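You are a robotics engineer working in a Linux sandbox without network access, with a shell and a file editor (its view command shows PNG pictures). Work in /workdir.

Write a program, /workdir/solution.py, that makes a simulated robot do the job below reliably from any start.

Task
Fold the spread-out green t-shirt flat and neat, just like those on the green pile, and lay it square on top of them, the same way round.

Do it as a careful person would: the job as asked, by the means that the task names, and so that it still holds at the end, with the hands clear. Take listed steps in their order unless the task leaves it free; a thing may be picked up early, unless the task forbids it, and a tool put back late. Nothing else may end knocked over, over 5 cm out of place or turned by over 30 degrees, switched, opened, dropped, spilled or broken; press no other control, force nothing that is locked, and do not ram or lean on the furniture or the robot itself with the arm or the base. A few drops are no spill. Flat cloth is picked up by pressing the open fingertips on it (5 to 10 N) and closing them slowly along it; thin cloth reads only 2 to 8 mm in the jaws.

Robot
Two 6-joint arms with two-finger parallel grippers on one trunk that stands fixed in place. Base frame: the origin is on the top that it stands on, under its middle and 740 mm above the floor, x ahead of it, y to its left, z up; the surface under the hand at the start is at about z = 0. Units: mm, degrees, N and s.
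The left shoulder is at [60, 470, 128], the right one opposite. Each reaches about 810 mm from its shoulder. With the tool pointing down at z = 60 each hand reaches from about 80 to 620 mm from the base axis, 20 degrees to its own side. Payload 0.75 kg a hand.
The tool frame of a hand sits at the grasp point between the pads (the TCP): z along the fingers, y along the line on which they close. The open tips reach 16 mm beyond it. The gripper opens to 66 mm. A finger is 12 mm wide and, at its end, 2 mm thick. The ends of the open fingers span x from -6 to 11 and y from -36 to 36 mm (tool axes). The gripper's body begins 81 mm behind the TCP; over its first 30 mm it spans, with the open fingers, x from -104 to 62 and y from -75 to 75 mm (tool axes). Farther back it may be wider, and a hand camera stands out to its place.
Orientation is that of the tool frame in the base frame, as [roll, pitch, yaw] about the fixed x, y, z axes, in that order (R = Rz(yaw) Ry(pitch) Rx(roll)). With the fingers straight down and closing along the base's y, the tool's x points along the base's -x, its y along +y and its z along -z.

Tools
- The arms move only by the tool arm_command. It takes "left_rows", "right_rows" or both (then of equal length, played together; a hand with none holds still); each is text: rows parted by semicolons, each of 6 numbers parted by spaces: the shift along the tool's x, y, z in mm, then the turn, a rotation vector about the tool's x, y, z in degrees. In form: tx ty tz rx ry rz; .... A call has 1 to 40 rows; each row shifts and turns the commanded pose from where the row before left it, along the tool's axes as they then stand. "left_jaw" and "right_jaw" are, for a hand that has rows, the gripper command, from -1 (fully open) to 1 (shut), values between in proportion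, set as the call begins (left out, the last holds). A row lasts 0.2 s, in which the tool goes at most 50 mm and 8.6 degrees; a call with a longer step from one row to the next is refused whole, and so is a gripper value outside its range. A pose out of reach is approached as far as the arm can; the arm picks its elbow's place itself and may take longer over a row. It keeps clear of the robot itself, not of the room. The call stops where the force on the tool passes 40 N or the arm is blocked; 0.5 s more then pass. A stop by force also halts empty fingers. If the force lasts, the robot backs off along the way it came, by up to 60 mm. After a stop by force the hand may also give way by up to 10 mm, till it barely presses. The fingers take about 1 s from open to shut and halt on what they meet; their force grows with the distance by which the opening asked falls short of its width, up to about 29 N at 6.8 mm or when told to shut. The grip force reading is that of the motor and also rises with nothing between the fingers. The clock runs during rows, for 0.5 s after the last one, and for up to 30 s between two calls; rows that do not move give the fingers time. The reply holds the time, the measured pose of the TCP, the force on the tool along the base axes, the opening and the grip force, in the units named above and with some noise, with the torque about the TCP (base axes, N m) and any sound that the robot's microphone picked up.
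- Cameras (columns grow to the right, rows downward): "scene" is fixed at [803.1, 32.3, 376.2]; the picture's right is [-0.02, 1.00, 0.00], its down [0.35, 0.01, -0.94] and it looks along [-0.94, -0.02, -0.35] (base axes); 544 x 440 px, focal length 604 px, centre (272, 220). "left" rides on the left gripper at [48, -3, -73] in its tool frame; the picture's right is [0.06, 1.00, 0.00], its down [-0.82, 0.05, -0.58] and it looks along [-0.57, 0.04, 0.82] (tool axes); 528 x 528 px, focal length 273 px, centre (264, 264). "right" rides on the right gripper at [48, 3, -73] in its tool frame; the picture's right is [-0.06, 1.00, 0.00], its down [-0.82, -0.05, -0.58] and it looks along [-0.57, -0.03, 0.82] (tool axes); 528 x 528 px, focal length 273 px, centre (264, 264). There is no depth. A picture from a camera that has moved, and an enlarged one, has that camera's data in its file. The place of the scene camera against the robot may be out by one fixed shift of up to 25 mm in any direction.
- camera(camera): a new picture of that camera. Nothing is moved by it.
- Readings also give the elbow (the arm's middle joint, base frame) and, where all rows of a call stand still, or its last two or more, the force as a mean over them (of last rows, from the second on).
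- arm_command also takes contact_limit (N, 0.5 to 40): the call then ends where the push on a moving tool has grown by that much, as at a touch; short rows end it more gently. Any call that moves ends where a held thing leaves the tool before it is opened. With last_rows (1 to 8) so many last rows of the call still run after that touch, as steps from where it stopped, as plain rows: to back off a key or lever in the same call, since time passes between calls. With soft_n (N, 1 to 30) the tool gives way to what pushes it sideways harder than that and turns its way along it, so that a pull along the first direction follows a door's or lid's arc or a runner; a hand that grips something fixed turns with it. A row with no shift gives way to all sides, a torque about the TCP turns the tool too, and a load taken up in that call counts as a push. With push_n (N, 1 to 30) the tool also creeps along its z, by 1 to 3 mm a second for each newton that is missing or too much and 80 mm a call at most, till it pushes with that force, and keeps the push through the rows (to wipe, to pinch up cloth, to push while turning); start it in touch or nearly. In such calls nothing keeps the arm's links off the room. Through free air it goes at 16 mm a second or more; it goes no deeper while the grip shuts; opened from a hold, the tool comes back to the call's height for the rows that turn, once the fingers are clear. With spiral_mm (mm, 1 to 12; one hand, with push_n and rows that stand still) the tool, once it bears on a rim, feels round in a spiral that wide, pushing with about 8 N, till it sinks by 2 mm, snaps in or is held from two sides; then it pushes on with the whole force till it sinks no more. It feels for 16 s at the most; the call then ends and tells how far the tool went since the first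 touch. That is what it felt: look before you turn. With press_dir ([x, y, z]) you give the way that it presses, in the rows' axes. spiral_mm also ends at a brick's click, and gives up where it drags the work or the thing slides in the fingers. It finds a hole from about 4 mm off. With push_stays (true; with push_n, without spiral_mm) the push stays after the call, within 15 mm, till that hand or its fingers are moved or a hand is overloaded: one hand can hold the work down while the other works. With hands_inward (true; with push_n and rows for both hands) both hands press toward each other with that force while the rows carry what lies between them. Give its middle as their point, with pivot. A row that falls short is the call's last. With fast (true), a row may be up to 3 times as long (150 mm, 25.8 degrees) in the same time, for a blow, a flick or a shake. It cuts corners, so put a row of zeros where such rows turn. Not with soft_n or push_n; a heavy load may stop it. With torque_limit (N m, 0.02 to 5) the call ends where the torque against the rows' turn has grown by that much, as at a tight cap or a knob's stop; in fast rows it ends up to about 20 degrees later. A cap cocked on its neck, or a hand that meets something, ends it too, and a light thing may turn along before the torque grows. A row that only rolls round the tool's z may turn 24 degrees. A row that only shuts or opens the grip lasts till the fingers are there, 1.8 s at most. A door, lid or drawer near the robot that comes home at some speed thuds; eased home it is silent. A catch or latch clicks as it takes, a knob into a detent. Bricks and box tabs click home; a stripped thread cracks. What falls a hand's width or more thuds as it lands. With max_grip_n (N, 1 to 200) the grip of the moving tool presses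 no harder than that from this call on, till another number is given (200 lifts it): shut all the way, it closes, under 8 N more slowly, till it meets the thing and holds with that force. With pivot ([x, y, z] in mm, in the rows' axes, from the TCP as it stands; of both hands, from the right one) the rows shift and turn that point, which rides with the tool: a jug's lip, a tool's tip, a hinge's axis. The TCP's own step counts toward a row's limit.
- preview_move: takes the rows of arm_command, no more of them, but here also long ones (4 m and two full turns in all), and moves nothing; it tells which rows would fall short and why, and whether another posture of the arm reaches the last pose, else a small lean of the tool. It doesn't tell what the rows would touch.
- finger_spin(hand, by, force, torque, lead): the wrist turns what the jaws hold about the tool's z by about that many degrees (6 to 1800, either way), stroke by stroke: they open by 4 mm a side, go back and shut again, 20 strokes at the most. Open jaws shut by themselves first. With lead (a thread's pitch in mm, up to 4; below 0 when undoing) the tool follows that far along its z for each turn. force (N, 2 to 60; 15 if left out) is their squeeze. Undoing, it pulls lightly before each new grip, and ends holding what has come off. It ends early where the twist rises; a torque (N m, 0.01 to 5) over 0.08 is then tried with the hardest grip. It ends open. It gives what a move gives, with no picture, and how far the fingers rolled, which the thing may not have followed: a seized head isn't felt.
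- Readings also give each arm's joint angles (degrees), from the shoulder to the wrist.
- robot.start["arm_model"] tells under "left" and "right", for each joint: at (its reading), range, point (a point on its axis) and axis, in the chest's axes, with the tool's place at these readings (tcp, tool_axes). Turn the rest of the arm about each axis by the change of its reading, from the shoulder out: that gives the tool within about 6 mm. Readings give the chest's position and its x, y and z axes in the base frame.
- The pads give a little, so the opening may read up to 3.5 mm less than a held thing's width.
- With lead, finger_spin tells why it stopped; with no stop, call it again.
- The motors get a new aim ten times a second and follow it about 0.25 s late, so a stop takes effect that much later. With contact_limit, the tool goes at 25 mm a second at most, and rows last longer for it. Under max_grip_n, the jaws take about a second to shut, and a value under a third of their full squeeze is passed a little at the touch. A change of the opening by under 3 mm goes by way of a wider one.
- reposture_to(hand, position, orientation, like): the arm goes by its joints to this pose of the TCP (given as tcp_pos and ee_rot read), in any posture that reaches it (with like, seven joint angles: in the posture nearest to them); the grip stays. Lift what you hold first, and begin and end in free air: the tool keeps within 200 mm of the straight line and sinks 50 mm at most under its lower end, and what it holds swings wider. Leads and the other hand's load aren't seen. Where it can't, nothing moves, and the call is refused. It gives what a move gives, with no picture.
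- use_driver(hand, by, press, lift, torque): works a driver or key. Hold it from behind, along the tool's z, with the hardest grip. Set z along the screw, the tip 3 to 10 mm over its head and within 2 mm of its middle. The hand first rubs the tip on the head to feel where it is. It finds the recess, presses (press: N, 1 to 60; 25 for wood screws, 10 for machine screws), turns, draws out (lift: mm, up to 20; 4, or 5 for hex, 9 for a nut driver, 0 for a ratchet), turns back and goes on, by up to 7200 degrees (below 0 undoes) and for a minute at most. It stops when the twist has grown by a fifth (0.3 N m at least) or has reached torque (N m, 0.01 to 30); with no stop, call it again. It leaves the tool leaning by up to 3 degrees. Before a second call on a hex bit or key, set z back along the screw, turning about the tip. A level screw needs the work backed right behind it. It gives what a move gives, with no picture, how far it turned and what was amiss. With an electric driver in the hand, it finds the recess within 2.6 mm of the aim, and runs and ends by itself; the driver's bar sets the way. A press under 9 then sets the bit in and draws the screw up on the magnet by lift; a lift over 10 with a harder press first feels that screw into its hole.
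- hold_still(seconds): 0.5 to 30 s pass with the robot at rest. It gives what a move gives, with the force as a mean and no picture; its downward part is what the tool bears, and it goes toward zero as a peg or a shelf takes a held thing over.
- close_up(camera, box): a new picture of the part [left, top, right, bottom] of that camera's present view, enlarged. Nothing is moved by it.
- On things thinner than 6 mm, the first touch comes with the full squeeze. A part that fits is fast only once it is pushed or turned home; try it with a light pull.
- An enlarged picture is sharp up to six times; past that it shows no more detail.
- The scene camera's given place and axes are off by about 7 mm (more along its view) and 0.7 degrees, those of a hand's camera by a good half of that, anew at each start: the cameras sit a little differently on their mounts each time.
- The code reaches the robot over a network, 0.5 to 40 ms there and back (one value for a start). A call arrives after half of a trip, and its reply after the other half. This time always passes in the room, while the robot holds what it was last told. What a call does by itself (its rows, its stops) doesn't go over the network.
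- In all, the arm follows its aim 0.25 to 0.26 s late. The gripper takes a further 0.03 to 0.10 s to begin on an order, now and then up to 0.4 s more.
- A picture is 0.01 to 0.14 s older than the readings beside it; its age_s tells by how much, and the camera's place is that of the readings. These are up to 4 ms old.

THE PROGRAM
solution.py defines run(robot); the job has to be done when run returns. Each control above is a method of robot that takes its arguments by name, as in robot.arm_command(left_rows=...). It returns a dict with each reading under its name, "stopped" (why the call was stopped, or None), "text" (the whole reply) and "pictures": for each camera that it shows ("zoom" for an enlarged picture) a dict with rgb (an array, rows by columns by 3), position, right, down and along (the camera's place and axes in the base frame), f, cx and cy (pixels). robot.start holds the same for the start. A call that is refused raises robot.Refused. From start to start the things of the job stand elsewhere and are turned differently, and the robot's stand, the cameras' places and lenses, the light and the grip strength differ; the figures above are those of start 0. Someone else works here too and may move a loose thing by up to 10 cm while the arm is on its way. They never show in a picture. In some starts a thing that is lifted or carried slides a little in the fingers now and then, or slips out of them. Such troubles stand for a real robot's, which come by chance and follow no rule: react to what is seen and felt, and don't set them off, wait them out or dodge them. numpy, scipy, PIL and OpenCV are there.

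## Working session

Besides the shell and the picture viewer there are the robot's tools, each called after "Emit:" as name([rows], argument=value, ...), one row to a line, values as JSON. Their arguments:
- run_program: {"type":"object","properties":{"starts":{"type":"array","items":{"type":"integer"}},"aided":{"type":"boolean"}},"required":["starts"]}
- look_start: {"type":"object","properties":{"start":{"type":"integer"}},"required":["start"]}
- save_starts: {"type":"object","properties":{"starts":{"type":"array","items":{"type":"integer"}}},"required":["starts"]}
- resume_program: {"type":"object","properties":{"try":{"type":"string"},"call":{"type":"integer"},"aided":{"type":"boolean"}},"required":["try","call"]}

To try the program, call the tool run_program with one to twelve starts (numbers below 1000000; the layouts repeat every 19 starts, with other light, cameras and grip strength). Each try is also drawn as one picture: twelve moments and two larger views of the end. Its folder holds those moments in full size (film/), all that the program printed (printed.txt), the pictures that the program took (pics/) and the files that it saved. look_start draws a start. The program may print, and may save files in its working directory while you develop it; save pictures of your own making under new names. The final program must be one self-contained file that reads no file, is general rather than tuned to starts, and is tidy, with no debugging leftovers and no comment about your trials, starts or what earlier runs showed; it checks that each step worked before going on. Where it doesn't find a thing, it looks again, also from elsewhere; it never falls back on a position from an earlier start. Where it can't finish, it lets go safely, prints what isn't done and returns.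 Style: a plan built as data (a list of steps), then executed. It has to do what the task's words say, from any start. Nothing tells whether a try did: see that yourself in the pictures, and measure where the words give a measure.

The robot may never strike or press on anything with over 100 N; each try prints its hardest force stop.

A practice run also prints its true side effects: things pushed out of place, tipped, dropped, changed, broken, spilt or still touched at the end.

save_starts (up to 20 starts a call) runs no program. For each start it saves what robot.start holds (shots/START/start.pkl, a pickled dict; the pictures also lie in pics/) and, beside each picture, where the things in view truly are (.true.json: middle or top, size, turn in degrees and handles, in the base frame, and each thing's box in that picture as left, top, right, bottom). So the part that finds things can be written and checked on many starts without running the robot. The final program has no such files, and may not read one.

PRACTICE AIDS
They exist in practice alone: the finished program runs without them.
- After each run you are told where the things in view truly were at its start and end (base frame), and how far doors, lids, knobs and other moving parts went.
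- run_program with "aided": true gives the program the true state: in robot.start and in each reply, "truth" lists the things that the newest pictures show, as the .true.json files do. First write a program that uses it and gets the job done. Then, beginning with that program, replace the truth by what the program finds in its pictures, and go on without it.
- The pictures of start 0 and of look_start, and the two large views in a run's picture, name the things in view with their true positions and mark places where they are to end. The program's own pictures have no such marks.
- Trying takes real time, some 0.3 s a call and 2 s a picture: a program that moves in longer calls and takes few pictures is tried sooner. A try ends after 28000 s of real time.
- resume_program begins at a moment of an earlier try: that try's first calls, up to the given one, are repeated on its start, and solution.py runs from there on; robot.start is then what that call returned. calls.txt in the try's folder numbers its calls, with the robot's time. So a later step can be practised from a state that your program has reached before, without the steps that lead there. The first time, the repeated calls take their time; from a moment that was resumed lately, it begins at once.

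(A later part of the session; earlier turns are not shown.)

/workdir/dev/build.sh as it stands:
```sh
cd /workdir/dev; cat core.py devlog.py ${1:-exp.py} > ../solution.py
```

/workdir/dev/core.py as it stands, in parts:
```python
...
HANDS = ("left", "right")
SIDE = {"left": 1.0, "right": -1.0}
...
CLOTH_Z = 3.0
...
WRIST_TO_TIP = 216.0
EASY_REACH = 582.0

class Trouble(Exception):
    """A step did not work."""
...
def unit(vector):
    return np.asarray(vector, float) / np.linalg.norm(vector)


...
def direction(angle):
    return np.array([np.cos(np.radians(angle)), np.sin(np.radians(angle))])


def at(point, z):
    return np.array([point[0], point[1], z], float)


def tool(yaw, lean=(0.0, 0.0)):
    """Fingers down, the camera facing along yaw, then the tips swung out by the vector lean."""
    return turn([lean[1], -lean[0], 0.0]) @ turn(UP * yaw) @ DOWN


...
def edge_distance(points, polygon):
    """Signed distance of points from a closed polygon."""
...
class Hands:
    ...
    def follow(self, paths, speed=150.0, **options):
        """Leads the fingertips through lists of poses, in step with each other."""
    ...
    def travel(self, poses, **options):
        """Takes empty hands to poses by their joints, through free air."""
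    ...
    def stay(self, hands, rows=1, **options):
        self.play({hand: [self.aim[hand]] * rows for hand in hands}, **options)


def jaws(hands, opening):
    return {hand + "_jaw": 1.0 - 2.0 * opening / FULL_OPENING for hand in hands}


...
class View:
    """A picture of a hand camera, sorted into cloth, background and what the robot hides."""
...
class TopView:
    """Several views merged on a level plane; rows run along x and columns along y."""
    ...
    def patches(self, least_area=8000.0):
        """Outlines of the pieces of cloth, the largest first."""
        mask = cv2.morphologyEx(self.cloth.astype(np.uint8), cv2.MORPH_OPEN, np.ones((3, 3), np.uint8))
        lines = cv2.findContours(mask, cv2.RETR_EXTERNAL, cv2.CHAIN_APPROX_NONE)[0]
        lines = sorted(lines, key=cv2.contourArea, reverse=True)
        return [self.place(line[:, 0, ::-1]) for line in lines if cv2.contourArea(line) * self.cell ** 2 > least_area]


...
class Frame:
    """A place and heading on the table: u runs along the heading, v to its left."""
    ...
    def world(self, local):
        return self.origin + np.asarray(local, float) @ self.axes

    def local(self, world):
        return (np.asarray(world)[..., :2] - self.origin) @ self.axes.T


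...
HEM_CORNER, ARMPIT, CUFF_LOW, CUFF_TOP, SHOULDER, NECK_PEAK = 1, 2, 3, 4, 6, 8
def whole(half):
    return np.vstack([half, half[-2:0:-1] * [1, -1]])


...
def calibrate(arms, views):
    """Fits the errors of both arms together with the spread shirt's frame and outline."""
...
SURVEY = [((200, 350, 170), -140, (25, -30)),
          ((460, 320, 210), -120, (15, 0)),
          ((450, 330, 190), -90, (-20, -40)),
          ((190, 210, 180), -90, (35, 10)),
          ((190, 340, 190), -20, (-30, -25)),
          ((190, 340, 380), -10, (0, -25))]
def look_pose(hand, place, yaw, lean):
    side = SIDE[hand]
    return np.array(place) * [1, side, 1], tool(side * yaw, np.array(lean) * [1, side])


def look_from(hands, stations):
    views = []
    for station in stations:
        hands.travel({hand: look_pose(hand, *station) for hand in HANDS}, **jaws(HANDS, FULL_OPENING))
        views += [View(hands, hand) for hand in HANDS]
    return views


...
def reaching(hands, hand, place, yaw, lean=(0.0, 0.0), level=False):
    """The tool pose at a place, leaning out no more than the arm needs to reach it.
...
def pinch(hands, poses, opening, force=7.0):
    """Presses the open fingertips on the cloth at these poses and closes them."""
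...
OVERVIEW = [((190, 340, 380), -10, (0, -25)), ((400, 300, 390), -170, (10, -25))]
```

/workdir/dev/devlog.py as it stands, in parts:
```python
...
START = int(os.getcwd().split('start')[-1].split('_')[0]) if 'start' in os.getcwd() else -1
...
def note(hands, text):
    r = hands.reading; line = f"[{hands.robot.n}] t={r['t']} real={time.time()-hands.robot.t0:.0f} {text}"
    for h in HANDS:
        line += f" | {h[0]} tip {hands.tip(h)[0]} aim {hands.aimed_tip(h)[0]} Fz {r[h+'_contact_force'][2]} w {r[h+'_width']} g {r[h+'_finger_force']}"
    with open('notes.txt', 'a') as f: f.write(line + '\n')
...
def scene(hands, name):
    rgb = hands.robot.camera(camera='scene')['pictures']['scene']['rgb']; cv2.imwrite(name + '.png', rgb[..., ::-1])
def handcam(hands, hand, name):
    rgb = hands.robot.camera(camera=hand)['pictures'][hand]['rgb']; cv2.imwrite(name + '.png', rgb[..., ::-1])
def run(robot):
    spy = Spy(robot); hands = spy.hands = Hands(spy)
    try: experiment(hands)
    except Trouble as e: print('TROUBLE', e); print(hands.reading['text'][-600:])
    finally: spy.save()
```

View /workdir/pics/a.png

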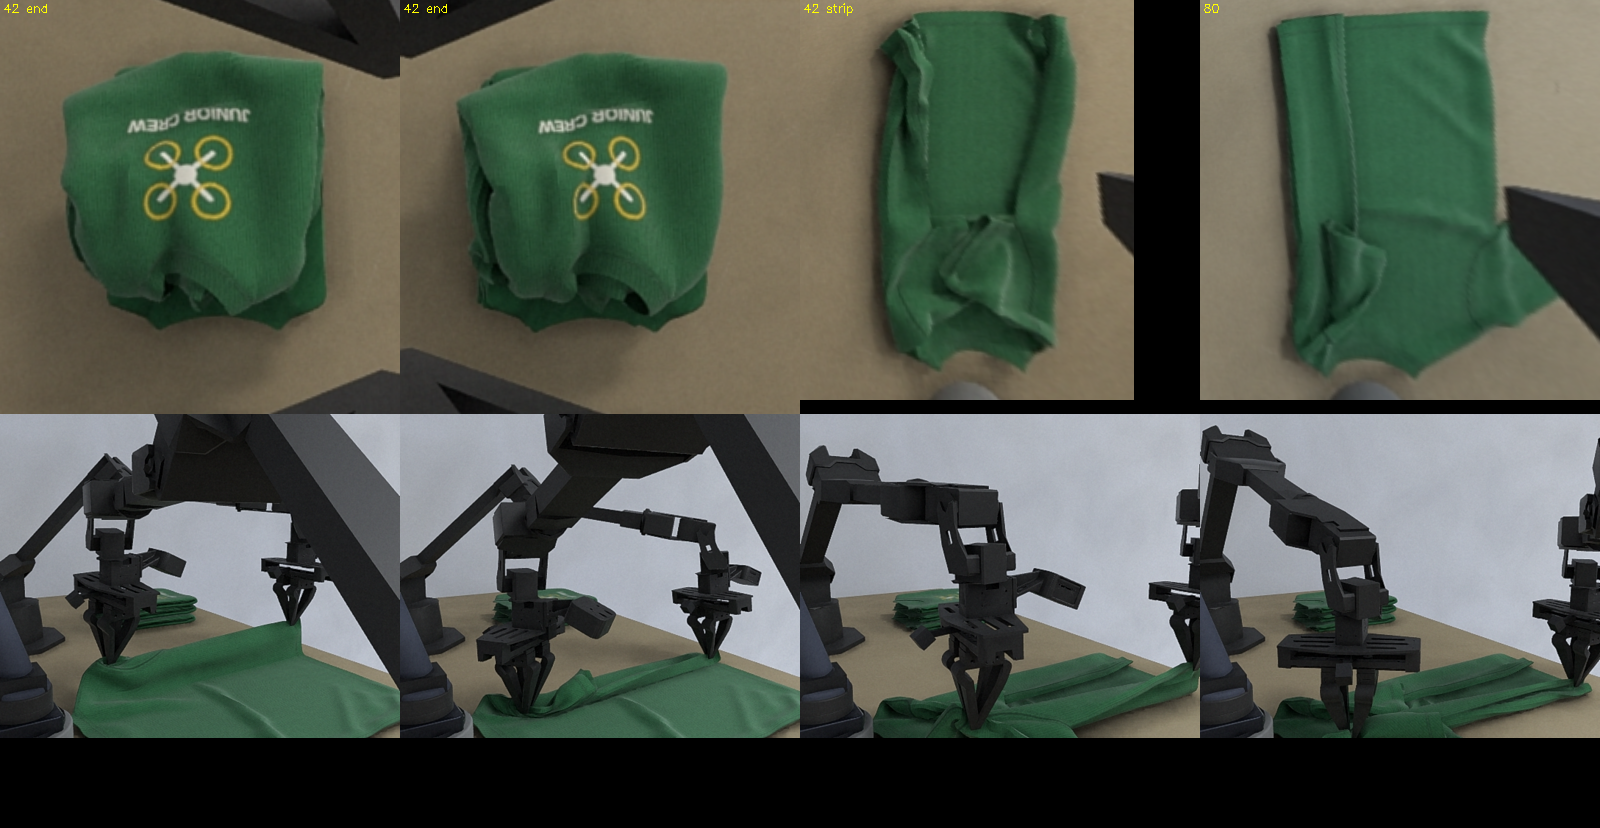

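```bash
cd /workdir/dev; grep shut ../runs/010_start99/notes.txt | cut -c1-200; sed -i 's/^EASY_REACH = 582.0/EASY_REACH = 590.0/' core.py; cat > exp.py <<'E'
def outline_of(hands, name, z=CLOTH_Z, near=(280, 0)):
    views = look_from(hands, OVERVIEW)
    top = TopView(views, z, cell=1.5)
    note(hands, 'LOOK ' + name)
    lines = top.patches()
    return min(lines, key=lambda l: np.linalg.norm(l.mean(0) - near)), views

def extreme(points, way):
    return points[np.argmax(points @ np.asarray(way, float))]

def crossing(points, axis, value, way):
    near = points[np.abs(points[:, axis] - value) < 2.5]
    if not len(near): raise Trouble('no edge there')
    return extreme(near, way)

def go(hands, *ps, **k):
    hands.follow({h: [p[h] for p in ps] for h in ps[0]}, **k)

def flip(hands, shirt, half, v, xn=85, extra=25, taut=0):
    top = half[CUFF_TOP:NECK_PEAK][::-1]; u = np.interp(v, top[:,1], top[:,0])
    slope = 0.5*np.degrees(np.arctan((np.interp(v-15, top[:,1], top[:,0]) - np.interp(v+15, top[:,1], top[:,0]))/30))
    poses = {h: reaching(hands, h, at(shirt.world([u-5, SIDE[h]*(v-2)]), CLOTH_Z), shirt.angle + SIDE[h]*(slope-90), level=True) for h in HANDS}
    got = pinch(hands, poses, 32)
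    w = np.linalg.norm(got['left']-got['right'])/2 + taut
    x1 = xn + half[NECK_PEAK,0] - u
    def P(x, z, lean, share=1.0, w=w):
        return {h: reaching(hands, h, np.array([x, share*SIDE[h]*w + (1-share)*got[h][1], z]), -90*SIDE[h], (lean, 0)) for h in HANDS}
    x0 = (got['left'][0]+got['right'][0])/2
    go(hands, {h: reaching(hands, h, got[h]+[-10,0,50], shirt.angle-90*SIDE[h]) for h in HANDS}, P(x0-20, 200, 25, 0.5), P(x0, 330, 50), P(min(x1+u+30, 545), u+extra, 72))
    note(hands, 'up')
    go(hands, P(x1+u/2+50, u/2+20, 45), P(x1+60, 50, 25), P(x1+5, 30, 25))
    go(hands, P(x1, 12, 25, w=w-taut-3), speed=80)
    hands.stay(HANDS, 1, **jaws(HANDS, 30))
    go(hands, P(x1-15, 80, 20))

def fit_frame(line, half):
    poly = whole(half) * [-1, 1] + [half[NECK_PEAK, 0], 0]
    pts = line[::4]
    x = least_squares(lambda x: edge_distance(Frame(x[:2], x[2]).local(pts), poly), [70., 0, 0], loss='cauchy', f_scale=8.).x
    return Frame(x[:2], x[2])

def stretch(hands, F, pts, lift):
    poses = {}
    for h in HANDS:
        s = SIDE[h]; e = crossing(pts, 1, s*105, (-1, 0))
        poses[h] = reaching(hands, h, at(F.world(e + [4, -s*2]), CLOTH_Z), F.angle + s*68)
    got = pinch(hands, poses, 32)
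    d = F.world([pts[:, 0].min(), 0])[0] - 62
    def P(dx, z): return {h: (np.array([got[h][0] + dx, got[h][1] + SIDE[h]*3, z]), poses[h][1]) for h in HANDS}
    go(hands, P(lift*0.3, lift), P(-d, 25), P(-d, 10), speed=80); note(hands, f'stretched {d:.0f}')
    hands.stay(HANDS, 1, **jaws(HANDS, 24))
    go(hands, P(-d-5, 70))

ARC = [(0.06, 0.25), (0.28, 0.75), (0.5, 1.0), (0.72, 0.8), (0.94, 0.3), (1.0, 0.0)]
def carry_over(hands, got, ends, yaws, heights, name, low=16, speed=110., leans={}, lean0={}):
    def P(share, lift, up=0, on=0):
        return {h: reaching(hands, h, at(got[h][:2] + share*(ends[h]-got[h][:2]) + on*unit(ends[h]-got[h][:2]), CLOTH_Z + low*share + lift*heights[h] + up),
                yaws[h][0] + share*(yaws[h][1]-yaws[h][0]), share*np.array(leans.get(h, (0, 0))) + (1-share)*np.array(lean0.get(h, (0, 0)))) for h in got}
    go(hands, *[P(*a) for a in ARC], speed=speed); note(hands, name+' down')
    hands.stay(got, 1, **jaws(got, 24))
    go(hands, P(1, 0, 20, 8), P(1, 0, 70, 8))

WID = 189.
def hem_grip(hands, F, pts, h, more=0):
    s = SIDE[h]; corner = extreme(pts, (1, s)); e = crossing(pts, 0, corner[0]-18, (0, s))
    pose = reaching(hands, h, at(F.world(e - [0, s*3]), CLOTH_Z), F.angle, level=True)
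    return pose, F.world([e[0], s*(WID - 4 - more - (abs(e[1]) - 18))]), (F.angle, F.angle), abs(e[1]) - 18 - WID/2 + 10

def corner_grip(hands, F, pts, h, half):
    s = SIDE[h]; e = extreme(pts, (0.8, s)); yaw = F.angle - s*35
    pose = reaching(hands, h, at(F.world(e - [8, s*9]), CLOTH_Z), yaw, level=True)
    return pose, F.world([pts[:, 0].max() - 12, s*(WID - 4 - (half[1, 1] - 20))]), (yaw, F.angle + s*20), 55

def cuff_grip(hands, F, pts, h):
    s = SIDE[h]; corner = extreme(pts, (-0.2, s)); e = crossing(pts, 0, corner[0]+22, (0, s))
    pose = reaching(hands, h, at(F.world(e - [2, s*4]), CLOTH_Z), F.angle - s*25, level=True)
    return pose, F.world([e[0]-8, s*(WID - 6 - (abs(e[1]) - 18))]), (F.angle - s*25, F.angle + s*25), abs(e[1]) - 22 - WID/2 + 5

def top_grip(hands, F, pts, h, s, v, twist):
    v = min(v, (s*pts[:, 1]).max() - 18)
    e = crossing(pts, 1, s*v, (-1, 0)); yaw = F.angle + s*(90-12)
    pose = reaching(hands, h, at(F.world(e + [4, -s*1]), CLOTH_Z), yaw, level=True)
    return pose, F.world([e[0]+12, s*(WID - 4 - (v - 5))]), (yaw, yaw - s*twist), v - 8 - WID/2 + 5

def do_fold(hands, grips, name, opening=30, **k):
    got = pinch(hands, {h: g[0] for h, g in grips.items()}, opening)
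    carry_over(hands, got, {h: g[1] for h, g in grips.items()}, {h: g[2] for h, g in grips.items()}, {h: g[3] for h, g in grips.items()}, name, **k)

def rect_frame(line):
    (cx, cy), (a, b), ang = cv2.minAreaRect(np.float32(line))
    return Frame((cx, cy), (ang + 45) % 90 - 45)

VARIANTS = [(190, 0, 40, 'two', 240, 130, 'F1'), (190, 4, 0, 'two', 220, 130, 'F2'), (175, 0, 40, 'two', 200, 0, 'F1'), (175, 4, 0, 'hem', 0, 0, 'F2'),
            (190, 0, 90, 'cuff', 0, 0, 'F2'), (175, 6, 0, 'two', 240, 0, 'F3'), (180, 0, 90, 'two', 240, 130, 'F2'), (180, 2, 40, 'hem', 0, 0, 'F3'),
            (165, 5, 0, 'two', 240, 130, 'F4'), (180, 0, 60, 'two', 220, 60, 'F4')]
def experiment(hands):
    shirt, half, fits = calibrate(hands.arms, look_from(hands, SURVEY))
    vf, taut, lift, kind, vs, twist, fin = VARIANTS[START // 19 % len(VARIANTS)]
    note(hands, f'{vf, taut, lift, kind, vs, twist, fin} fits {fits}')
    flip(hands, shirt, half, vf, 115 if lift else 80, taut=taut)
    line, _ = outline_of(hands, 'flipped'); F = fit_frame(line, half); pts = F.local(line); note(hands, f'flipped {F.origin} {F.angle} {np.ptp(pts, axis=0)}')
    if lift:
        stretch(hands, F, pts, lift)
        line, _ = outline_of(hands, 'stretched'); F = fit_frame(line, half); pts = F.local(line); note(hands, f'stretched {F.origin} {F.angle} {np.ptp(pts, axis=0)}')
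    if kind == 'two':
        for i, h in enumerate(HANDS):
            o = HANDS[h == 'left']
            do_fold(hands, {h: hem_grip(hands, F, pts, h), o: top_grip(hands, F, pts, o, SIDE[h], vs, twist)}, 's%d' % i)
            line, _ = outline_of(hands, 'side%d' % i, 6); pts = F.local(line)
    elif kind == 'cuff':
        for h in HANDS:
            do_fold(hands, {h: cuff_grip(hands, F, pts, h)}, 's0'+h[0])
            hands.travel({h: look_pose(h, *OVERVIEW[0])})
        line, _ = outline_of(hands, 'side0', 6); pts = F.local(line)
        for h in HANDS:
            do_fold(hands, {h: corner_grip(hands, F, pts, h, half)}, 's1'+h[0])
            hands.travel({h: look_pose(h, *OVERVIEW[0])})
        line, _ = outline_of(hands, 'side1', 6)
    else:
        for h in HANDS:
            do_fold(hands, {h: hem_grip(hands, F, pts, h, 5)}, 's0'+h[0])
            hands.travel({h: look_pose(h, *OVERVIEW[0])})
        line, _ = outline_of(hands, 'side0', 6); pts = F.local(line)
        for h in HANDS:
            do_fold(hands, {h: cuff_grip(hands, F, pts, h)}, 's1'+h[0])
            hands.travel({h: look_pose(h, *OVERVIEW[0])})
        line, _ = outline_of(hands, 'side1', 6)
    pts = F.local(line); grips = {}
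    for h in HANDS:
        s = SIDE[h]; corner = extreme(pts, (1, s))
        e = crossing(pts, 1, corner[1] - s*16, (1, 0)); yaw = F.angle - s*65
        grips[h] = reaching(hands, h, at(F.world(e - [5, 0]), CLOTH_Z), yaw, 26*direction(yaw), level=True), F.world([pts[:, 0].min() + 70, s*78]), (yaw, yaw), 200
    do_fold(hands, grips, 's2', 38, low=26, leans={h: (25, -SIDE[h]*26) for h in HANDS}, lean0={h: 26*direction(grips[h][2][0]) for h in HANDS})
    line, _ = outline_of(hands, 'bundle', 12)
    B = Frame(F.world([0, 0]), F.angle); pts = B.local(line); far = pts[pts[:, 0] > pts[:, 0].max() - 80]
    e = crossing(pts, 1, (far[:, 1].max() + far[:, 1].min())/2, (1, 0)); L = e[0] - pts[:, 0].min()
    note(hands, f'bundle {np.ptp(pts, axis=0)}')
    h = 'left'; yaw = B.angle - 90
    if fin == 'F3':
        got = pinch(hands, {h: reaching(hands, h, at(B.world(e - [2, 0]), CLOTH_Z + 6), yaw, level=True)}, 40)[h]
    elif fin == 'F4':
        got = pinch(hands, {h: reaching(hands, h, at(B.world(e - [26, 0]), CLOTH_Z + 6), yaw, level=True)}, 66)[h]
    else:
        got = pinch(hands, {h: reaching(hands, h, at(B.world(e - [12, 0]), CLOTH_Z + 6), yaw, level=True)}, 60)[h]
    def P(x, y, z, yaw, lean=0): return {h: reaching(hands, h, np.array([x, y, z], float), yaw, (lean, 0))}
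    go(hands, P(got[0]-15, got[1], 60, yaw), P(got[0]-80, got[1], 170, yaw), P(got[0]-90, got[1], 260, yaw)); scene(hands, 's3b')
    hands.travel({'right': (np.array([430., -150, 150]), tool(80, (0, 45)))})
    px, py = 374, 509
    handcam(hands, 'right', 'hang')
    go(hands, P(270, 150, 290, 0), P(px-110, py-150, 300, 70), P(px-130, py, 300, 90), speed=100)
    if fin == 'F1':
        go(hands, P(px-100, py, 265, 90), P(px-10, py, 170, 90, -20), P(px+70, py, 110, 90, -30), P(px+88, py, 82, 90, -30), speed=100)
    else:
        go(hands, P(px-135, py, 215, 90), P(px-70, py, 130, 90, -20), P(px, py, 95, 90, -35), P(px+80, py, 88, 90, -35), P(px+88, py, 82, 90, -30), speed=100)
    note(hands, 'laid')
    hands.stay([h], 1, **jaws([h], 50))
    go(hands, P(px+115, py, 150, 90, -10))
    for st in [((374, 440, 300), 90, (0, -35)), ((374, 330, 200), 90, (0, 0))]:
        hands.travel({h: look_pose(h, *st)}, **jaws([h], 66)); View(hands, h)
    note(hands, 'LOOK end')
E
sed -i "s/print(hands.reading\['text'\]\[-600:\])/note(hands, f'TROUBLE {e}')/" devlog.py; sh build.sh; cd ..; python3 dev/dry.py 009_start61 4 23 42 61 80 99 118 137 156 175
```

```text
[23] t=28.4 real=129 shut | l tip [427.6 307.   -0.5] aim [430.2 310.5  12.1] Fz 8.6 w 2.5 g 32.0 | r tip [ 473.2 -116.4    1.7] aim [ 477.9 -121.5    8.4] Fz 7.5 w 2.3 g 31.8
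[39] t=59.1 real=261 shut | l tip [488.6 151.4   0.1] aim [492.3 156.2  11.7] Fz 9.2 w 2.3 g 31.9 | r tip [180.5 225.3   5.4] aim [170.4 216.1  14.1] Fz 8.7 w 2.3 g 32.2
4 /tmp/tmpuxde757x_start4 [107] t=166.7 real=6 LOOK end | l tip [374. 330. 200.] aim [
23 /tmp/tmp2uve_61__start23 [93] t=144.9 real=5 LOOK end | l tip [374. 330. 200.] aim [3
42 /tmp/tmp5lq1v_dv_start42 [107] t=165.7 real=6 LOOK end | l tip [374. 330. 200.] aim [
61 /tmp/tmp69y8yrn5_start61 [113] t=180.3 real=6 LOOK end | l tip [374. 330. 200.] aim [
80 /tmp/tmpnrg2tzgc_start80 [127] t=201.9 real=6 LOOK end | l tip [374. 330. 200.] aim [
99 /tmp/tmphoj3jxxv_start99 [93] t=144.5 real=5 LOOK end | l tip [374. 330. 200.] aim [3
118 /tmp/tmpc8adpy7t_start118 [107] t=168.7 real=5 LOOK end | l tip [374. 330. 200.] aim [
137 /tmp/tmp77bcll5b_start137 [127] t=202.7 real=6 LOOK end | l tip [374. 330. 200.] aim [
156 /tmp/tmpk5mcgaxn_start156 [93] t=145.1 real=6 LOOK end | l tip [374. 330. 200.] aim [3
175 /tmp/tmpnionmeqp_start175 [107] t=167.1 real=7 LOOK end | l tip [374. 330. 200.] aim [
```

```bash
cd /workdir/dev; sed -i 's/(np.array(\[430., -150, 150\]), tool(80, (0, 45)))/(np.array([470., -120, 110]), tool(155, 35*direction(155)))/' exp.py; sh build.sh; cd ..; python3 dev/dry.py 009_start61 4 80
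```

```text
TROUBLE the right hand cannot reach [ 470. -120.  110.]
4 /tmp/tmpqn93izib_start4 [97] t=148.0 real=6 TROUBLE the right hand cannot reach [ 47
TROUBLE the right hand cannot reach [ 470. -120.  110.]
80 /tmp/tmpvebl0mt6_start80 [117] t=182.4 real=7 TROUBLE the right hand cannot reach [ 4
```

```bash
cd /workdir/dev; sed -i 's/(np.array(\[470., -120, 110\]), tool(155, 35\*direction(155)))/(np.array([390., -190, 130]), tool(135, 35*direction(135)))/' exp.py; sh build.sh; cd ..; python3 dev/dry.py 009_start61 4 80
```

```text
4 /tmp/tmpd3j_d_to_start4 [107] t=165.3 real=7 LOOK end | l tip [374. 330. 200.] aim [
80 /tmp/tmpkvn_xp2f_start80 [127] t=200.5 real=7 LOOK end | l tip [374. 330. 200.] aim [
```

Emit:
run_program(starts=[4,23,42,61,80,99,118,137,156,175])

```text
start 4: the program ran to its end; ended at 63 s after 39 calls; force stops 0; side effects: ct tee is still touched; picture: runs/011_start4/film.png
truly, at the start (base frame, mm): green t-shirt middle [320.0, 83.0, 2.0], its own corners (two of the hem, then the upper outer ends) [[71.0, 221.0, 2.0], [110.0, -110.0, 2.0], [464.0, -154.0, 3.0], [404.0, 347.0, 3.0]], the middle of its top edge [522.0, 107.0, 2.0], 100% lying open; folded green t-shirt middle [374.0, 509.0, 52.0], turned 90.0 degrees; folded green t-shirt middle [368.0, 515.0, 31.0], turned 91.0 degrees; folded green t-shirt middle [365.0, 511.0, 10.0], turned 89.0 degrees
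truly, at the end (base frame, mm): green t-shirt middle [314.0, 85.0, 2.0], its own corners (two of the hem, then the upper outer ends) [[68.0, 224.0, 3.0], [111.0, -87.0, 2.0], [455.0, -152.0, 2.0], [406.0, 344.0, 3.0]], the middle of its top edge [515.0, 105.0, 2.0], 100% lying open
TROUBLE the left hand cannot reach [ 86. 136.  25.]

start 23: the program ran to its end; ended at 158 s after 93 calls; force stops 0; side effects: none; picture: runs/011_start23/film.png
truly, at the start (base frame, mm): green t-shirt middle [320.0, 83.0, 2.0], its own corners (two of the hem, then the upper outer ends) [[70.0, 221.0, 2.0], [110.0, -110.0, 2.0], [464.0, -154.0, 3.0], [404.0, 347.0, 3.0]], the middle of its top edge [522.0, 107.0, 2.0], 100% lying open; folded green t-shirt middle [374.0, 509.0, 52.0], turned 90.0 degrees; folded green t-shirt middle [368.0, 515.0, 31.0], turned 91.0 degrees; folded green t-shirt middle [365.0, 511.0, 10.0], turned 89.0 degrees
truly, at the end (base frame, mm): green t-shirt middle [384.0, 513.0, 79.0], its own corners (two of the hem, then the upper outer ends) [[292.0, 463.0, 67.0], [323.0, 558.0, 64.0], [370.0, 455.0, 80.0], [374.0, 535.0, 79.0]], the middle of its top edge [272.0, 496.0, 64.0], 25% lying open; folded green t-shirt middle [375.0, 509.0, 52.0], turned 90.0 degrees; folded green t-shirt middle [368.0, 515.0, 31.0], turned 91.0 degrees; folded green t-shirt middle [365.0, 511.0, 10.0], turned 89.0 degrees

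start 42: the program ran to its end; ended at 51 s after 34 calls; force stops 0; side effects: none; picture: runs/011_start42/film.png
truly, at the start (base frame, mm): green t-shirt middle [320.0, 83.0, 2.0], its own corners (two of the hem, then the upper outer ends) [[71.0, 221.0, 2.0], [110.0, -110.0, 2.0], [464.0, -154.0, 3.0], [404.0, 347.0, 3.0]], the middle of its top edge [522.0, 107.0, 2.0], 100% lying open; folded green t-shirt middle [374.0, 509.0, 52.0], turned 90.0 degrees; folded green t-shirt middle [368.0, 515.0, 31.0], turned 91.0 degrees; folded green t-shirt middle [365.0, 511.0, 10.0], turned 89.0 degrees
truly, at the end (base frame, mm): green t-shirt middle [372.0, 149.0, 14.0], its own corners (two of the hem, then the upper outer ends) [[443.0, 231.0, 1.0], [327.0, 120.0, 1.0], [552.0, 162.0, 6.0], [215.0, 232.0, 4.0]], the middle of its top edge [301.0, 214.0, 10.0], 39% lying open; folded green t-shirt middle [374.0, 509.0, 52.0], turned 90.0 degrees; folded green t-shirt middle [368.0, 515.0, 31.0], turned 91.0 degrees; folded green t-shirt middle [365.0, 511.0, 10.0], turned 89.0 degrees
TROUBLE the left hand cannot reach [187. 137.  73.]

start 61: the program ran to its end; ended at 149 s after 86 calls; force stops 0; side effects: ct tee is still touched; picture: runs/011_start61/film.png
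truly, at the start (base frame, mm): green t-shirt middle [320.0, 83.0, 2.0], its own corners (two of the hem, then the upper outer ends) [[71.0, 221.0, 2.0], [110.0, -110.0, 2.0], [464.0, -154.0, 3.0], [404.0, 347.0, 3.0]], the middle of its top edge [522.0, 107.0, 2.0], 100% lying open; folded green t-shirt middle [374.0, 509.0, 52.0], turned 90.0 degrees; folded green t-shirt middle [368.0, 515.0, 31.0], turned 91.0 degrees; folded green t-shirt middle [365.0, 511.0, 10.0], turned 89.0 degrees
truly, at the end (base frame, mm): green t-shirt middle [369.0, 138.0, 13.0], its own corners (two of the hem, then the upper outer ends) [[492.0, 254.0, 1.0], [351.0, 104.0, 2.0], [528.0, 192.0, 8.0], [266.0, 49.0, 9.0]], the middle of its top edge [318.0, 168.0, 24.0], 37% lying open; folded green t-shirt middle [374.0, 509.0, 52.0], turned 90.0 degrees; folded green t-shirt middle [365.0, 511.0, 10.0], turned 89.0 degrees; folded green t-shirt middle [368.0, 515.0, 31.0], turned 91.0 degrees
TROUBLE a move was cut short (out of reach)

start 80: the program ran to its end; ended at 51 s after 34 calls; force stops 0; side effects: none; picture: runs/011_start80/film.png
truly, at the start (base frame, mm): green t-shirt middle [320.0, 83.0, 2.0], its own corners (two of the hem, then the upper outer ends) [[71.0, 221.0, 2.0], [110.0, -110.0, 2.0], [464.0, -154.0, 3.0], [404.0, 347.0, 3.0]], the middle of its top edge [522.0, 107.0, 2.0], 100% lying open; folded green t-shirt middle [374.0, 509.0, 52.0], turned 90.0 degrees; folded green t-shirt middle [368.0, 515.0, 31.0], turned 91.0 degrees; folded green t-shirt middle [365.0, 511.0, 10.0], turned 89.0 degrees
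truly, at the end (base frame, mm): green t-shirt middle [401.0, 174.0, 13.0], its own corners (two of the hem, then the upper outer ends) [[533.0, 241.0, 22.0], [338.0, 114.0, 2.0], [589.0, 183.0, -4.0], [225.0, 194.0, 1.0]], the middle of its top edge [342.0, 239.0, 33.0], 40% lying open; folded green t-shirt middle [374.0, 509.0, 52.0], turned 90.0 degrees; folded green t-shirt middle [368.0, 515.0, 31.0], turned 91.0 degrees; folded green t-shirt middle [365.0, 511.0, 10.0], turned 89.0 degrees
TROUBLE no edge there

start 99: the program ran to its end; ended at 90 s after 54 calls; force stops 1, the hardest at 40 N; side effects: ct tee is still touched; picture: runs/011_start99/film.png
truly, at the start (base frame, mm): green t-shirt middle [320.0, 83.0, 2.0], its own corners (two of the hem, then the upper outer ends) [[71.0, 221.0, 2.0], [110.0, -110.0, 2.0], [464.0, -154.0, 3.0], [404.0, 347.0, 3.0]], the middle of its top edge [522.0, 107.0, 2.0], 100% lying open; folded green t-shirt middle [374.0, 509.0, 52.0], turned 90.0 degrees; folded green t-shirt middle [368.0, 515.0, 31.0], turned 91.0 degrees; folded green t-shirt middle [365.0, 511.0, 10.0], turned 89.0 degrees
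truly, at the end (base frame, mm): green t-shirt middle [357.0, 48.0, 17.0], its own corners (two of the hem, then the upper outer ends) [[304.0, 207.0, 2.0], [344.0, 124.0, 2.0], [538.0, -17.0, 13.0], [204.0, -75.0, 11.0]], the middle of its top edge [337.0, 45.0, 2.0], 38% lying open
TROUBLE a move was cut short (stopped in row 8 (left hand): the force on the tool passed its limit at 40 N (the readings are from after the stop); the commanded pose is now the measured one)

start 118: the program ran to its end; ended at 91 s after 53 calls; force stops 0; side effects: ct tee is still touched; picture: runs/011_start118/film.png
truly, at the start (base frame, mm): green t-shirt middle [320.0, 83.0, 2.0], its own corners (two of the hem, then the upper outer ends) [[71.0, 221.0, 2.0], [110.0, -110.0, 2.0], [464.0, -154.0, 3.0], [404.0, 347.0, 3.0]], the middle of its top edge [522.0, 107.0, 2.0], 100% lying open; folded green t-shirt middle [374.0, 509.0, 52.0], turned 90.0 degrees; folded green t-shirt middle [368.0, 515.0, 31.0], turned 91.0 degrees; folded green t-shirt middle [365.0, 511.0, 10.0], turned 89.0 degrees
truly, at the end (base frame, mm): green t-shirt middle [254.0, 19.0, 3.0], its own corners (two of the hem, then the upper outer ends) [[466.0, 180.0, 8.0], [488.0, -128.0, 12.0], [175.0, -228.0, 2.0], [145.0, 251.0, 9.0]], the middle of its top edge [62.0, 5.0, 3.0], 97% lying open; folded green t-shirt middle [365.0, 511.0, 10.0], turned 89.0 degrees; folded green t-shirt middle [374.0, 509.0, 52.0], turned 90.0 degrees
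TROUBLE a move was cut short (out of reach)

start 137: the program ran to its end; ended at 51 s after 34 calls; force stops 0; side effects: none; picture: runs/011_start137/film.png
truly, at the start (base frame, mm): green t-shirt middle [320.0, 83.0, 2.0], its own corners (two of the hem, then the upper outer ends) [[71.0, 221.0, 2.0], [110.0, -110.0, 2.0], [464.0, -154.0, 3.0], [404.0, 347.0, 3.0]], the middle of its top edge [522.0, 107.0, 2.0], 100% lying open; folded green t-shirt middle [374.0, 509.0, 52.0], turned 90.0 degrees; folded green t-shirt middle [368.0, 515.0, 31.0], turned 91.0 degrees; folded green t-shirt middle [365.0, 511.0, 10.0], turned 89.0 degrees
truly, at the end (base frame, mm): green t-shirt middle [383.0, 171.0, 14.0], its own corners (two of the hem, then the upper outer ends) [[508.0, 275.0, 15.0], [343.0, 154.0, 2.0], [569.0, 171.0, 10.0], [180.0, 244.0, 1.0]], the middle of its top edge [320.0, 226.0, 7.0], 45% lying open; folded green t-shirt middle [374.0, 509.0, 52.0], turned 90.0 degrees; folded green t-shirt middle [368.0, 515.0, 31.0], turned 91.0 degrees; folded green t-shirt middle [365.0, 511.0, 10.0], turned 89.0 degrees
TROUBLE no edge there

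start 156: the program ran to its end; ended at 81 s after 48 calls; force stops 0; side effects: none; picture: runs/011_start156/film.png
truly, at the start (base frame, mm): green t-shirt middle [320.0, 83.0, 2.0], its own corners (two of the hem, then the upper outer ends) [[71.0, 221.0, 2.0], [110.0, -110.0, 2.0], [464.0, -154.0, 3.0], [404.0, 347.0, 3.0]], the middle of its top edge [522.0, 107.0, 2.0], 100% lying open; folded green t-shirt middle [374.0, 509.0, 52.0], turned 90.0 degrees; folded green t-shirt middle [368.0, 515.0, 31.0], turned 91.0 degrees; folded green t-shirt middle [365.0, 511.0, 10.0], turned 89.0 degrees
truly, at the end (base frame, mm): green t-shirt middle [353.0, 130.0, 17.0], its own corners (two of the hem, then the upper outer ends) [[477.0, 229.0, 34.0], [350.0, 122.0, 2.0], [507.0, 138.0, 1.0], [183.0, 94.0, 25.0]], the middle of its top edge [275.0, 71.0, 2.0], 29% lying open; folded green t-shirt middle [374.0, 509.0, 52.0], turned 90.0 degrees; folded green t-shirt middle [368.0, 515.0, 31.0], turned 91.0 degrees; folded green t-shirt middle [365.0, 511.0, 10.0], turned 89.0 degrees
TROUBLE the right hand cannot reach [512. 122.   3.]

start 175: the program ran to its end; ended at 51 s after 34 calls; force stops 0; side effects: none; picture: runs/011_start175/film.png
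truly, at the start (base frame, mm): green t-shirt middle [320.0, 83.0, 2.0], its own corners (two of the hem, then the upper outer ends) [[71.0, 221.0, 2.0], [110.0, -110.0, 2.0], [464.0, -154.0, 3.0], [404.0, 347.0, 3.0]], the middle of its top edge [522.0, 107.0, 2.0], 100% lying open; folded green t-shirt middle [374.0, 509.0, 52.0], turned 90.0 degrees; folded green t-shirt middle [368.0, 515.0, 31.0], turned 91.0 degrees; folded green t-shirt middle [365.0, 511.0, 10.0], turned 89.0 degrees
truly, at the end (base frame, mm): green t-shirt middle [379.0, 168.0, 14.0], its own corners (two of the hem, then the upper outer ends) [[506.0, 273.0, 2.0], [329.0, 137.0, 2.0], [571.0, 168.0, 7.0], [188.0, 225.0, 1.0]], the middle of its top edge [322.0, 221.0, 10.0], 41% lying open; folded green t-shirt middle [374.0, 509.0, 52.0], turned 90.0 degrees; folded green t-shirt middle [368.0, 515.0, 31.0], turned 91.0 degrees; folded green t-shirt middle [365.0, 511.0, 10.0], turned 89.0 degrees
TROUBLE no edge there
```

```bash
cd /workdir; for s in 4 23 42 61 80 99 118 137 156 175; do echo "== $s"; sed -n 2,5p runs/011_start$s/notes.txt | sed 's/real=[0-9]* //; s/  */ /g' | cut -c1-190; done
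```

```text
== 4
[21] t=26.0 hover | l tip [453.4 285.3 11.3] aim [454. 284.6 11.8] Fz 2.8 w 32.0 g 0.0 | r tip [497.6 -85.9 25.8] aim [500.3 -84.4 30.2] Fz 0.0 w 32.0 g 0.0
[22] t=27.9 pressed | l tip [454. 285.2 0.4] aim [454. 284.6 11.8] Fz 14.1 w 32.6 g 1.6 | r tip [498.5 -85.4 4.4] aim [500.3 -84.4 30.2] Fz 2.6 w 32.0 g 0.2
[23] t=29.8 shut | l tip [451.7 281.5 0.3] aim [454. 284.6 11.8] Fz 9.2 w 0.0 g 19.0 | r tip [499.4 -85.1 2.4] aim [500.3 -84.4 30.2] Fz 10.5 w 0.0 g 18.8
[24] t=33.8 up | l tip [540.9 183.3 399.6] aim [545. 184.8 411. ] Fz -3.8 w 0.0 g 19.0 | r tip [ 543.3 -182.3 403.5] aim [ 545. -184.8 411. ] Fz -4.3 w 0.0 g 18.9
== 23
[21] t=26.1 hover | l tip [451.4 283.6 10. ] aim [453.2 282.9 11.1] Fz 3.5 w 31.9 g 0.1 | r tip [494.3 -89.5 20.2] aim [497.7 -89.1 22.6] Fz -1.2 w 31.9 g 0.1
[22] t=28.1 pressed | l tip [452.3 282.9 2.6] aim [453.2 282.9 11.1] Fz 11.0 w 32.4 g 1.9 | r tip [496.1 -88.4 2.3] aim [497.7 -89.1 22.6] Fz 5.4 w 31.9 g 0.4
[23] t=29.4 shut | l tip [450.8 279.9 2.4] aim [453.2 282.9 11.1] Fz 10.1 w 2.2 g 32.7 | r tip [492.8 -83.8 2.1] aim [497.7 -89.1 22.6] Fz 9.3 w 2.1 g 32.6
[24] t=33.3 up | l tip [543.7 185.7 394.1] aim [545. 187.1 406.9] Fz -3.7 w 1.9 g 32.8 | r tip [ 543.9 -183.3 399.2] aim [ 545. -187.1 406.9] Fz -4.7 w 1.9 g 33.0
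== 42
[21] t=26.2 hover | l tip [459.9 270.4 9.6] aim [463.3 267.9 11.8] Fz 3.3 w 31.9 g 0.0 | r tip [500.7 -71.8 26.9] aim [503.7 -70.7 30.2] Fz -1.2 w 31.9 g 0.0
[22] t=28.2 pressed | l tip [461.3 269.5 3.7] aim [463.3 267.9 11.8] Fz 8.9 w 32.2 g 0.7 | r tip [502.6 -70.3 9.6] aim [503.7 -70.7 30.2] Fz 2.6 w 31.9 g 0.1
[23] t=30.3 shut | l tip [458.5 264.5 3.8] aim [463.3 267.9 11.8] Fz 9.8 w 2.3 g 30.7 | r tip [503.7 -69.1 2.8] aim [503.7 -70.7 30.2] Fz 12.0 w 0.0 g 24.4
[24] t=34.5 up | l tip [543. 165.9 403.2] aim [545. 168.3 415.3] Fz -4.5 w 2.0 g 30.8 | r tip [ 542.5 -166.7 403.3] aim [ 545. -168.3 415.3] Fz -4.3 w 0.0 g 24.1
== 61
[21] t=26.5 hover | l tip [459.1 271.7 11.3] aim [460. 269.6 12.2] Fz 3.2 w 31.9 g 0.0 | r tip [499.3 -70.7 26.7] aim [503.6 -70. 30.5] Fz -0.1 w 31.9 g 0.0
[22] t=28.5 pressed | l tip [459.7 270.8 1.7] aim [460. 269.6 12.2] Fz 14.4 w 32.5 g 1.3 | r tip [500.3 -70.1 4.4] aim [503.6 -70. 30.5] Fz 0.7 w 31.9 g 0.0
[23] t=29.9 shut | l tip [457.2 266.3 1.7] aim [460. 269.6 12.2] Fz 7.0 w 2.9 g 22.0 | r tip [501. -69.6 4.5] aim [503.6 -70. 30.5] Fz 2.9 w 0.0 g 17.7
[24] t=33.9 up | l tip [543.2 173. 403.7] aim [545. 173.3 414.8] Fz -5.8 w 2.5 g 21.6 | r tip [ 542.9 -171.7 409.8] aim [ 545. -173.3 414.8] Fz -3.5 w 0.0 g 17.8
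== 80
[21] t=27.0 hover | l tip [452.8 284.3 11. ] aim [454. 283.6 12.1] Fz 3.6 w 32.0 g 0.0 | r tip [497.4 -87.4 26. ] aim [501.2 -87.2 28.8] Fz -1.0 w 32.0 g 0.0
[22] t=28.9 pressed | l tip [453. 284.7 1.7] aim [454. 283.6 12.1] Fz 12.1 w 32.8 g 1.4 | r tip [497.4 -87.2 3.5] aim [501.2 -87.2 28.8] Fz 1.9 w 32.0 g 0.0
[23] t=31.1 shut | l tip [450.6 280.8 1.9] aim [454. 283.6 12.1] Fz 10.0 w 1.6 g 23.0 | r tip [499.1 -86.4 1.7] aim [501.2 -87.2 28.8] Fz 11.0 w 0.0 g 18.4
[24] t=35.0 up | l tip [542.9 183.6 397.5] aim [545. 185.2 411. ] Fz -4.7 w 1.2 g 22.9 | r tip [ 542.9 -184.9 402. ] aim [ 545. -185.2 411. ] Fz -4.1 w 0.0 g 17.5
== 99
[21] t=26.3 hover | l tip [462.4 270.5 10.6] aim [464.3 269.8 12.3] Fz 3.3 w 32.0 g 0.0 | r tip [503.3 -72.2 26.5] aim [506. -69.9 29.6] Fz -0.5 w 32.0 g 0.0
[22] t=28.2 pressed | l tip [463.5 270.2 0.5] aim [464.3 269.8 12.3] Fz 13.2 w 32.4 g 1.3 | r tip [504.2 -70.3 7.5] aim [506. -69.9 29.6] Fz 2.4 w 32.0 g 0.0
[23] t=29.6 shut | l tip [461.5 266. 0.6] aim [464.3 269.8 12.3] Fz 7.5 w 1.6 g 31.8 | r tip [504.8 -69.9 4.4] aim [506. -69.9 29.6] Fz 3.1 w 0.0 g 25.4
[24] t=33.5 up | l tip [543.2 172.9 406. ] aim [545. 175.3 417.6] Fz -4.9 w 1.3 g 32.1 | r tip [ 542.2 -173.8 411.9] aim [ 545. -175.3 417.6] Fz -4.8 w 0.0 g 25.0
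== 118
[21] t=26.2 hover | l tip [457.2 276.3 11.4] aim [457.9 274.7 12.1] Fz 3.0 w 31.8 g 0.0 | r tip [497.2 -76.4 22. ] aim [500.5 -75.5 28.1] Fz -1.7 w 31.8 g 0.0
[22] t=28.1 pressed | l tip [458.2 275.7 2.9] aim [457.9 274.7 12.1] Fz 11.9 w 32.2 g 0.8 | r tip [498.5 -75.4 4. ] aim [500.5 -75.5 28.1] Fz 3.5 w 31.8 g 0.1
[23] t=30.0 shut | l tip [455.5 271.9 3. ] aim [457.9 274.7 12.1] Fz 10.0 w 2.4 g 33.2 | r tip [499. -73. 4.] aim [500.5 -75.5 28.1] Fz 12.3 w 1.8 g 33.3
[24] t=34.0 up | l tip [544.7 171.8 402.1] aim [545. 173.8 413.7] Fz -4.8 w 2.1 g 33.6 | r tip [ 543.1 -171.3 402.6] aim [ 545. -173.8 413.7] Fz -4.7 w 1.8 g 33.1
== 137
[21] t=25.8 hover | l tip [456.9 275.6 11.4] aim [458.4 275.7 12.9] Fz 4.4 w 32.0 g 0.1 | r tip [498.8 -75.7 25.9] aim [503.9 -75.8 28.6] Fz -0.6 w 32.0 g 0.0
[22] t=27.7 pressed | l tip [457.7 275.3 2.5] aim [458.4 275.7 12.9] Fz 12.0 w 32.7 g 1.5 | r tip [500.2 -74.8 7. ] aim [503.9 -75.8 28.6] Fz 2.6 w 32.0 g 0.1
[23] t=30.2 shut | l tip [455.4 271.2 2.6] aim [458.4 275.7 12.9] Fz 10.0 w 2.3 g 22.0 | r tip [501.4 -73.6 2.2] aim [503.9 -75.8 28.6] Fz 9.1 w 0.0 g 17.2
[24] t=34.3 up | l tip [543.6 173.8 399.9] aim [545. 175.9 412.4] Fz -3.0 w 2.3 g 21.9 | r tip [ 542.4 -175.5 403.9] aim [ 545. -175.9 412.4] Fz -4.6 w 0.0 g 17.2
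== 156
[21] t=26.5 hover | l tip [465.5 260.1 9.5] aim [466.8 257.4 12.1] Fz 3.8 w 32.1 g 0.1 | r tip [505.9 -64.7 25.7] aim [508.8 -63.1 28. ] Fz -0.8 w 32.1 g 0.1
[22] t=28.4 pressed | l tip [466.3 259.6 4.3] aim [466.8 257.4 12.1] Fz 9.6 w 32.1 g 0.6 | r tip [508.6 -62.4 7.8] aim [508.8 -63.1 28. ] Fz 3.1 w 32.1 g 0.0
[23] t=29.7 shut | l tip [463.7 255.5 4.4] aim [466.8 257.4 12.1] Fz 9.2 w 2.2 g 32.4 | r tip [508.8 -62.1 4.4] aim [508.8 -63.1 28. ] Fz 4.0 w 0.0 g 26.4
[24] t=33.7 up | l tip [542.9 165.3 407.8] aim [545. 165.4 419.7] Fz -5.8 w 2.2 g 33.0 | r tip [ 544.2 -164.6 413. ] aim [ 545. -165.4 419.7] Fz -4.6 w 0.0 g 26.4
== 175
[21] t=26.2 hover | l tip [456.9 274.3 10.8] aim [457.6 271.7 12.7] Fz 3.5 w 32.0 g 0.0 | r tip [498.3 -77.8 26.8] aim [502.7 -78.6 29.5] Fz -1.0 w 32.0 g 0.0
[22] t=28.1 pressed | l tip [457.2 274.1 3.5] aim [457.6 271.7 12.7] Fz 9.6 w 32.3 g 0.6 | r tip [499. -77.2 6.1] aim [502.7 -78.6 29.5] Fz 1.8 w 32.0 g 0.0
[23] t=29.9 shut | l tip [454.6 268.9 3.6] aim [457.6 271.7 12.7] Fz 10.1 w 2.2 g 33.0 | r tip [499.7 -76.9 2.5] aim [502.7 -78.6 29.5] Fz 10.7 w 0.0 g 25.6
[24] t=33.9 up | l tip [543.5 172. 403.9] aim [545. 174.4 413.6] Fz -2.3 w 2.2 g 32.6 | r tip [ 543. -171.2 407.5] aim [ 545. -174.4 413.6] Fz -5.0 w 0.0 g 25.6
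```

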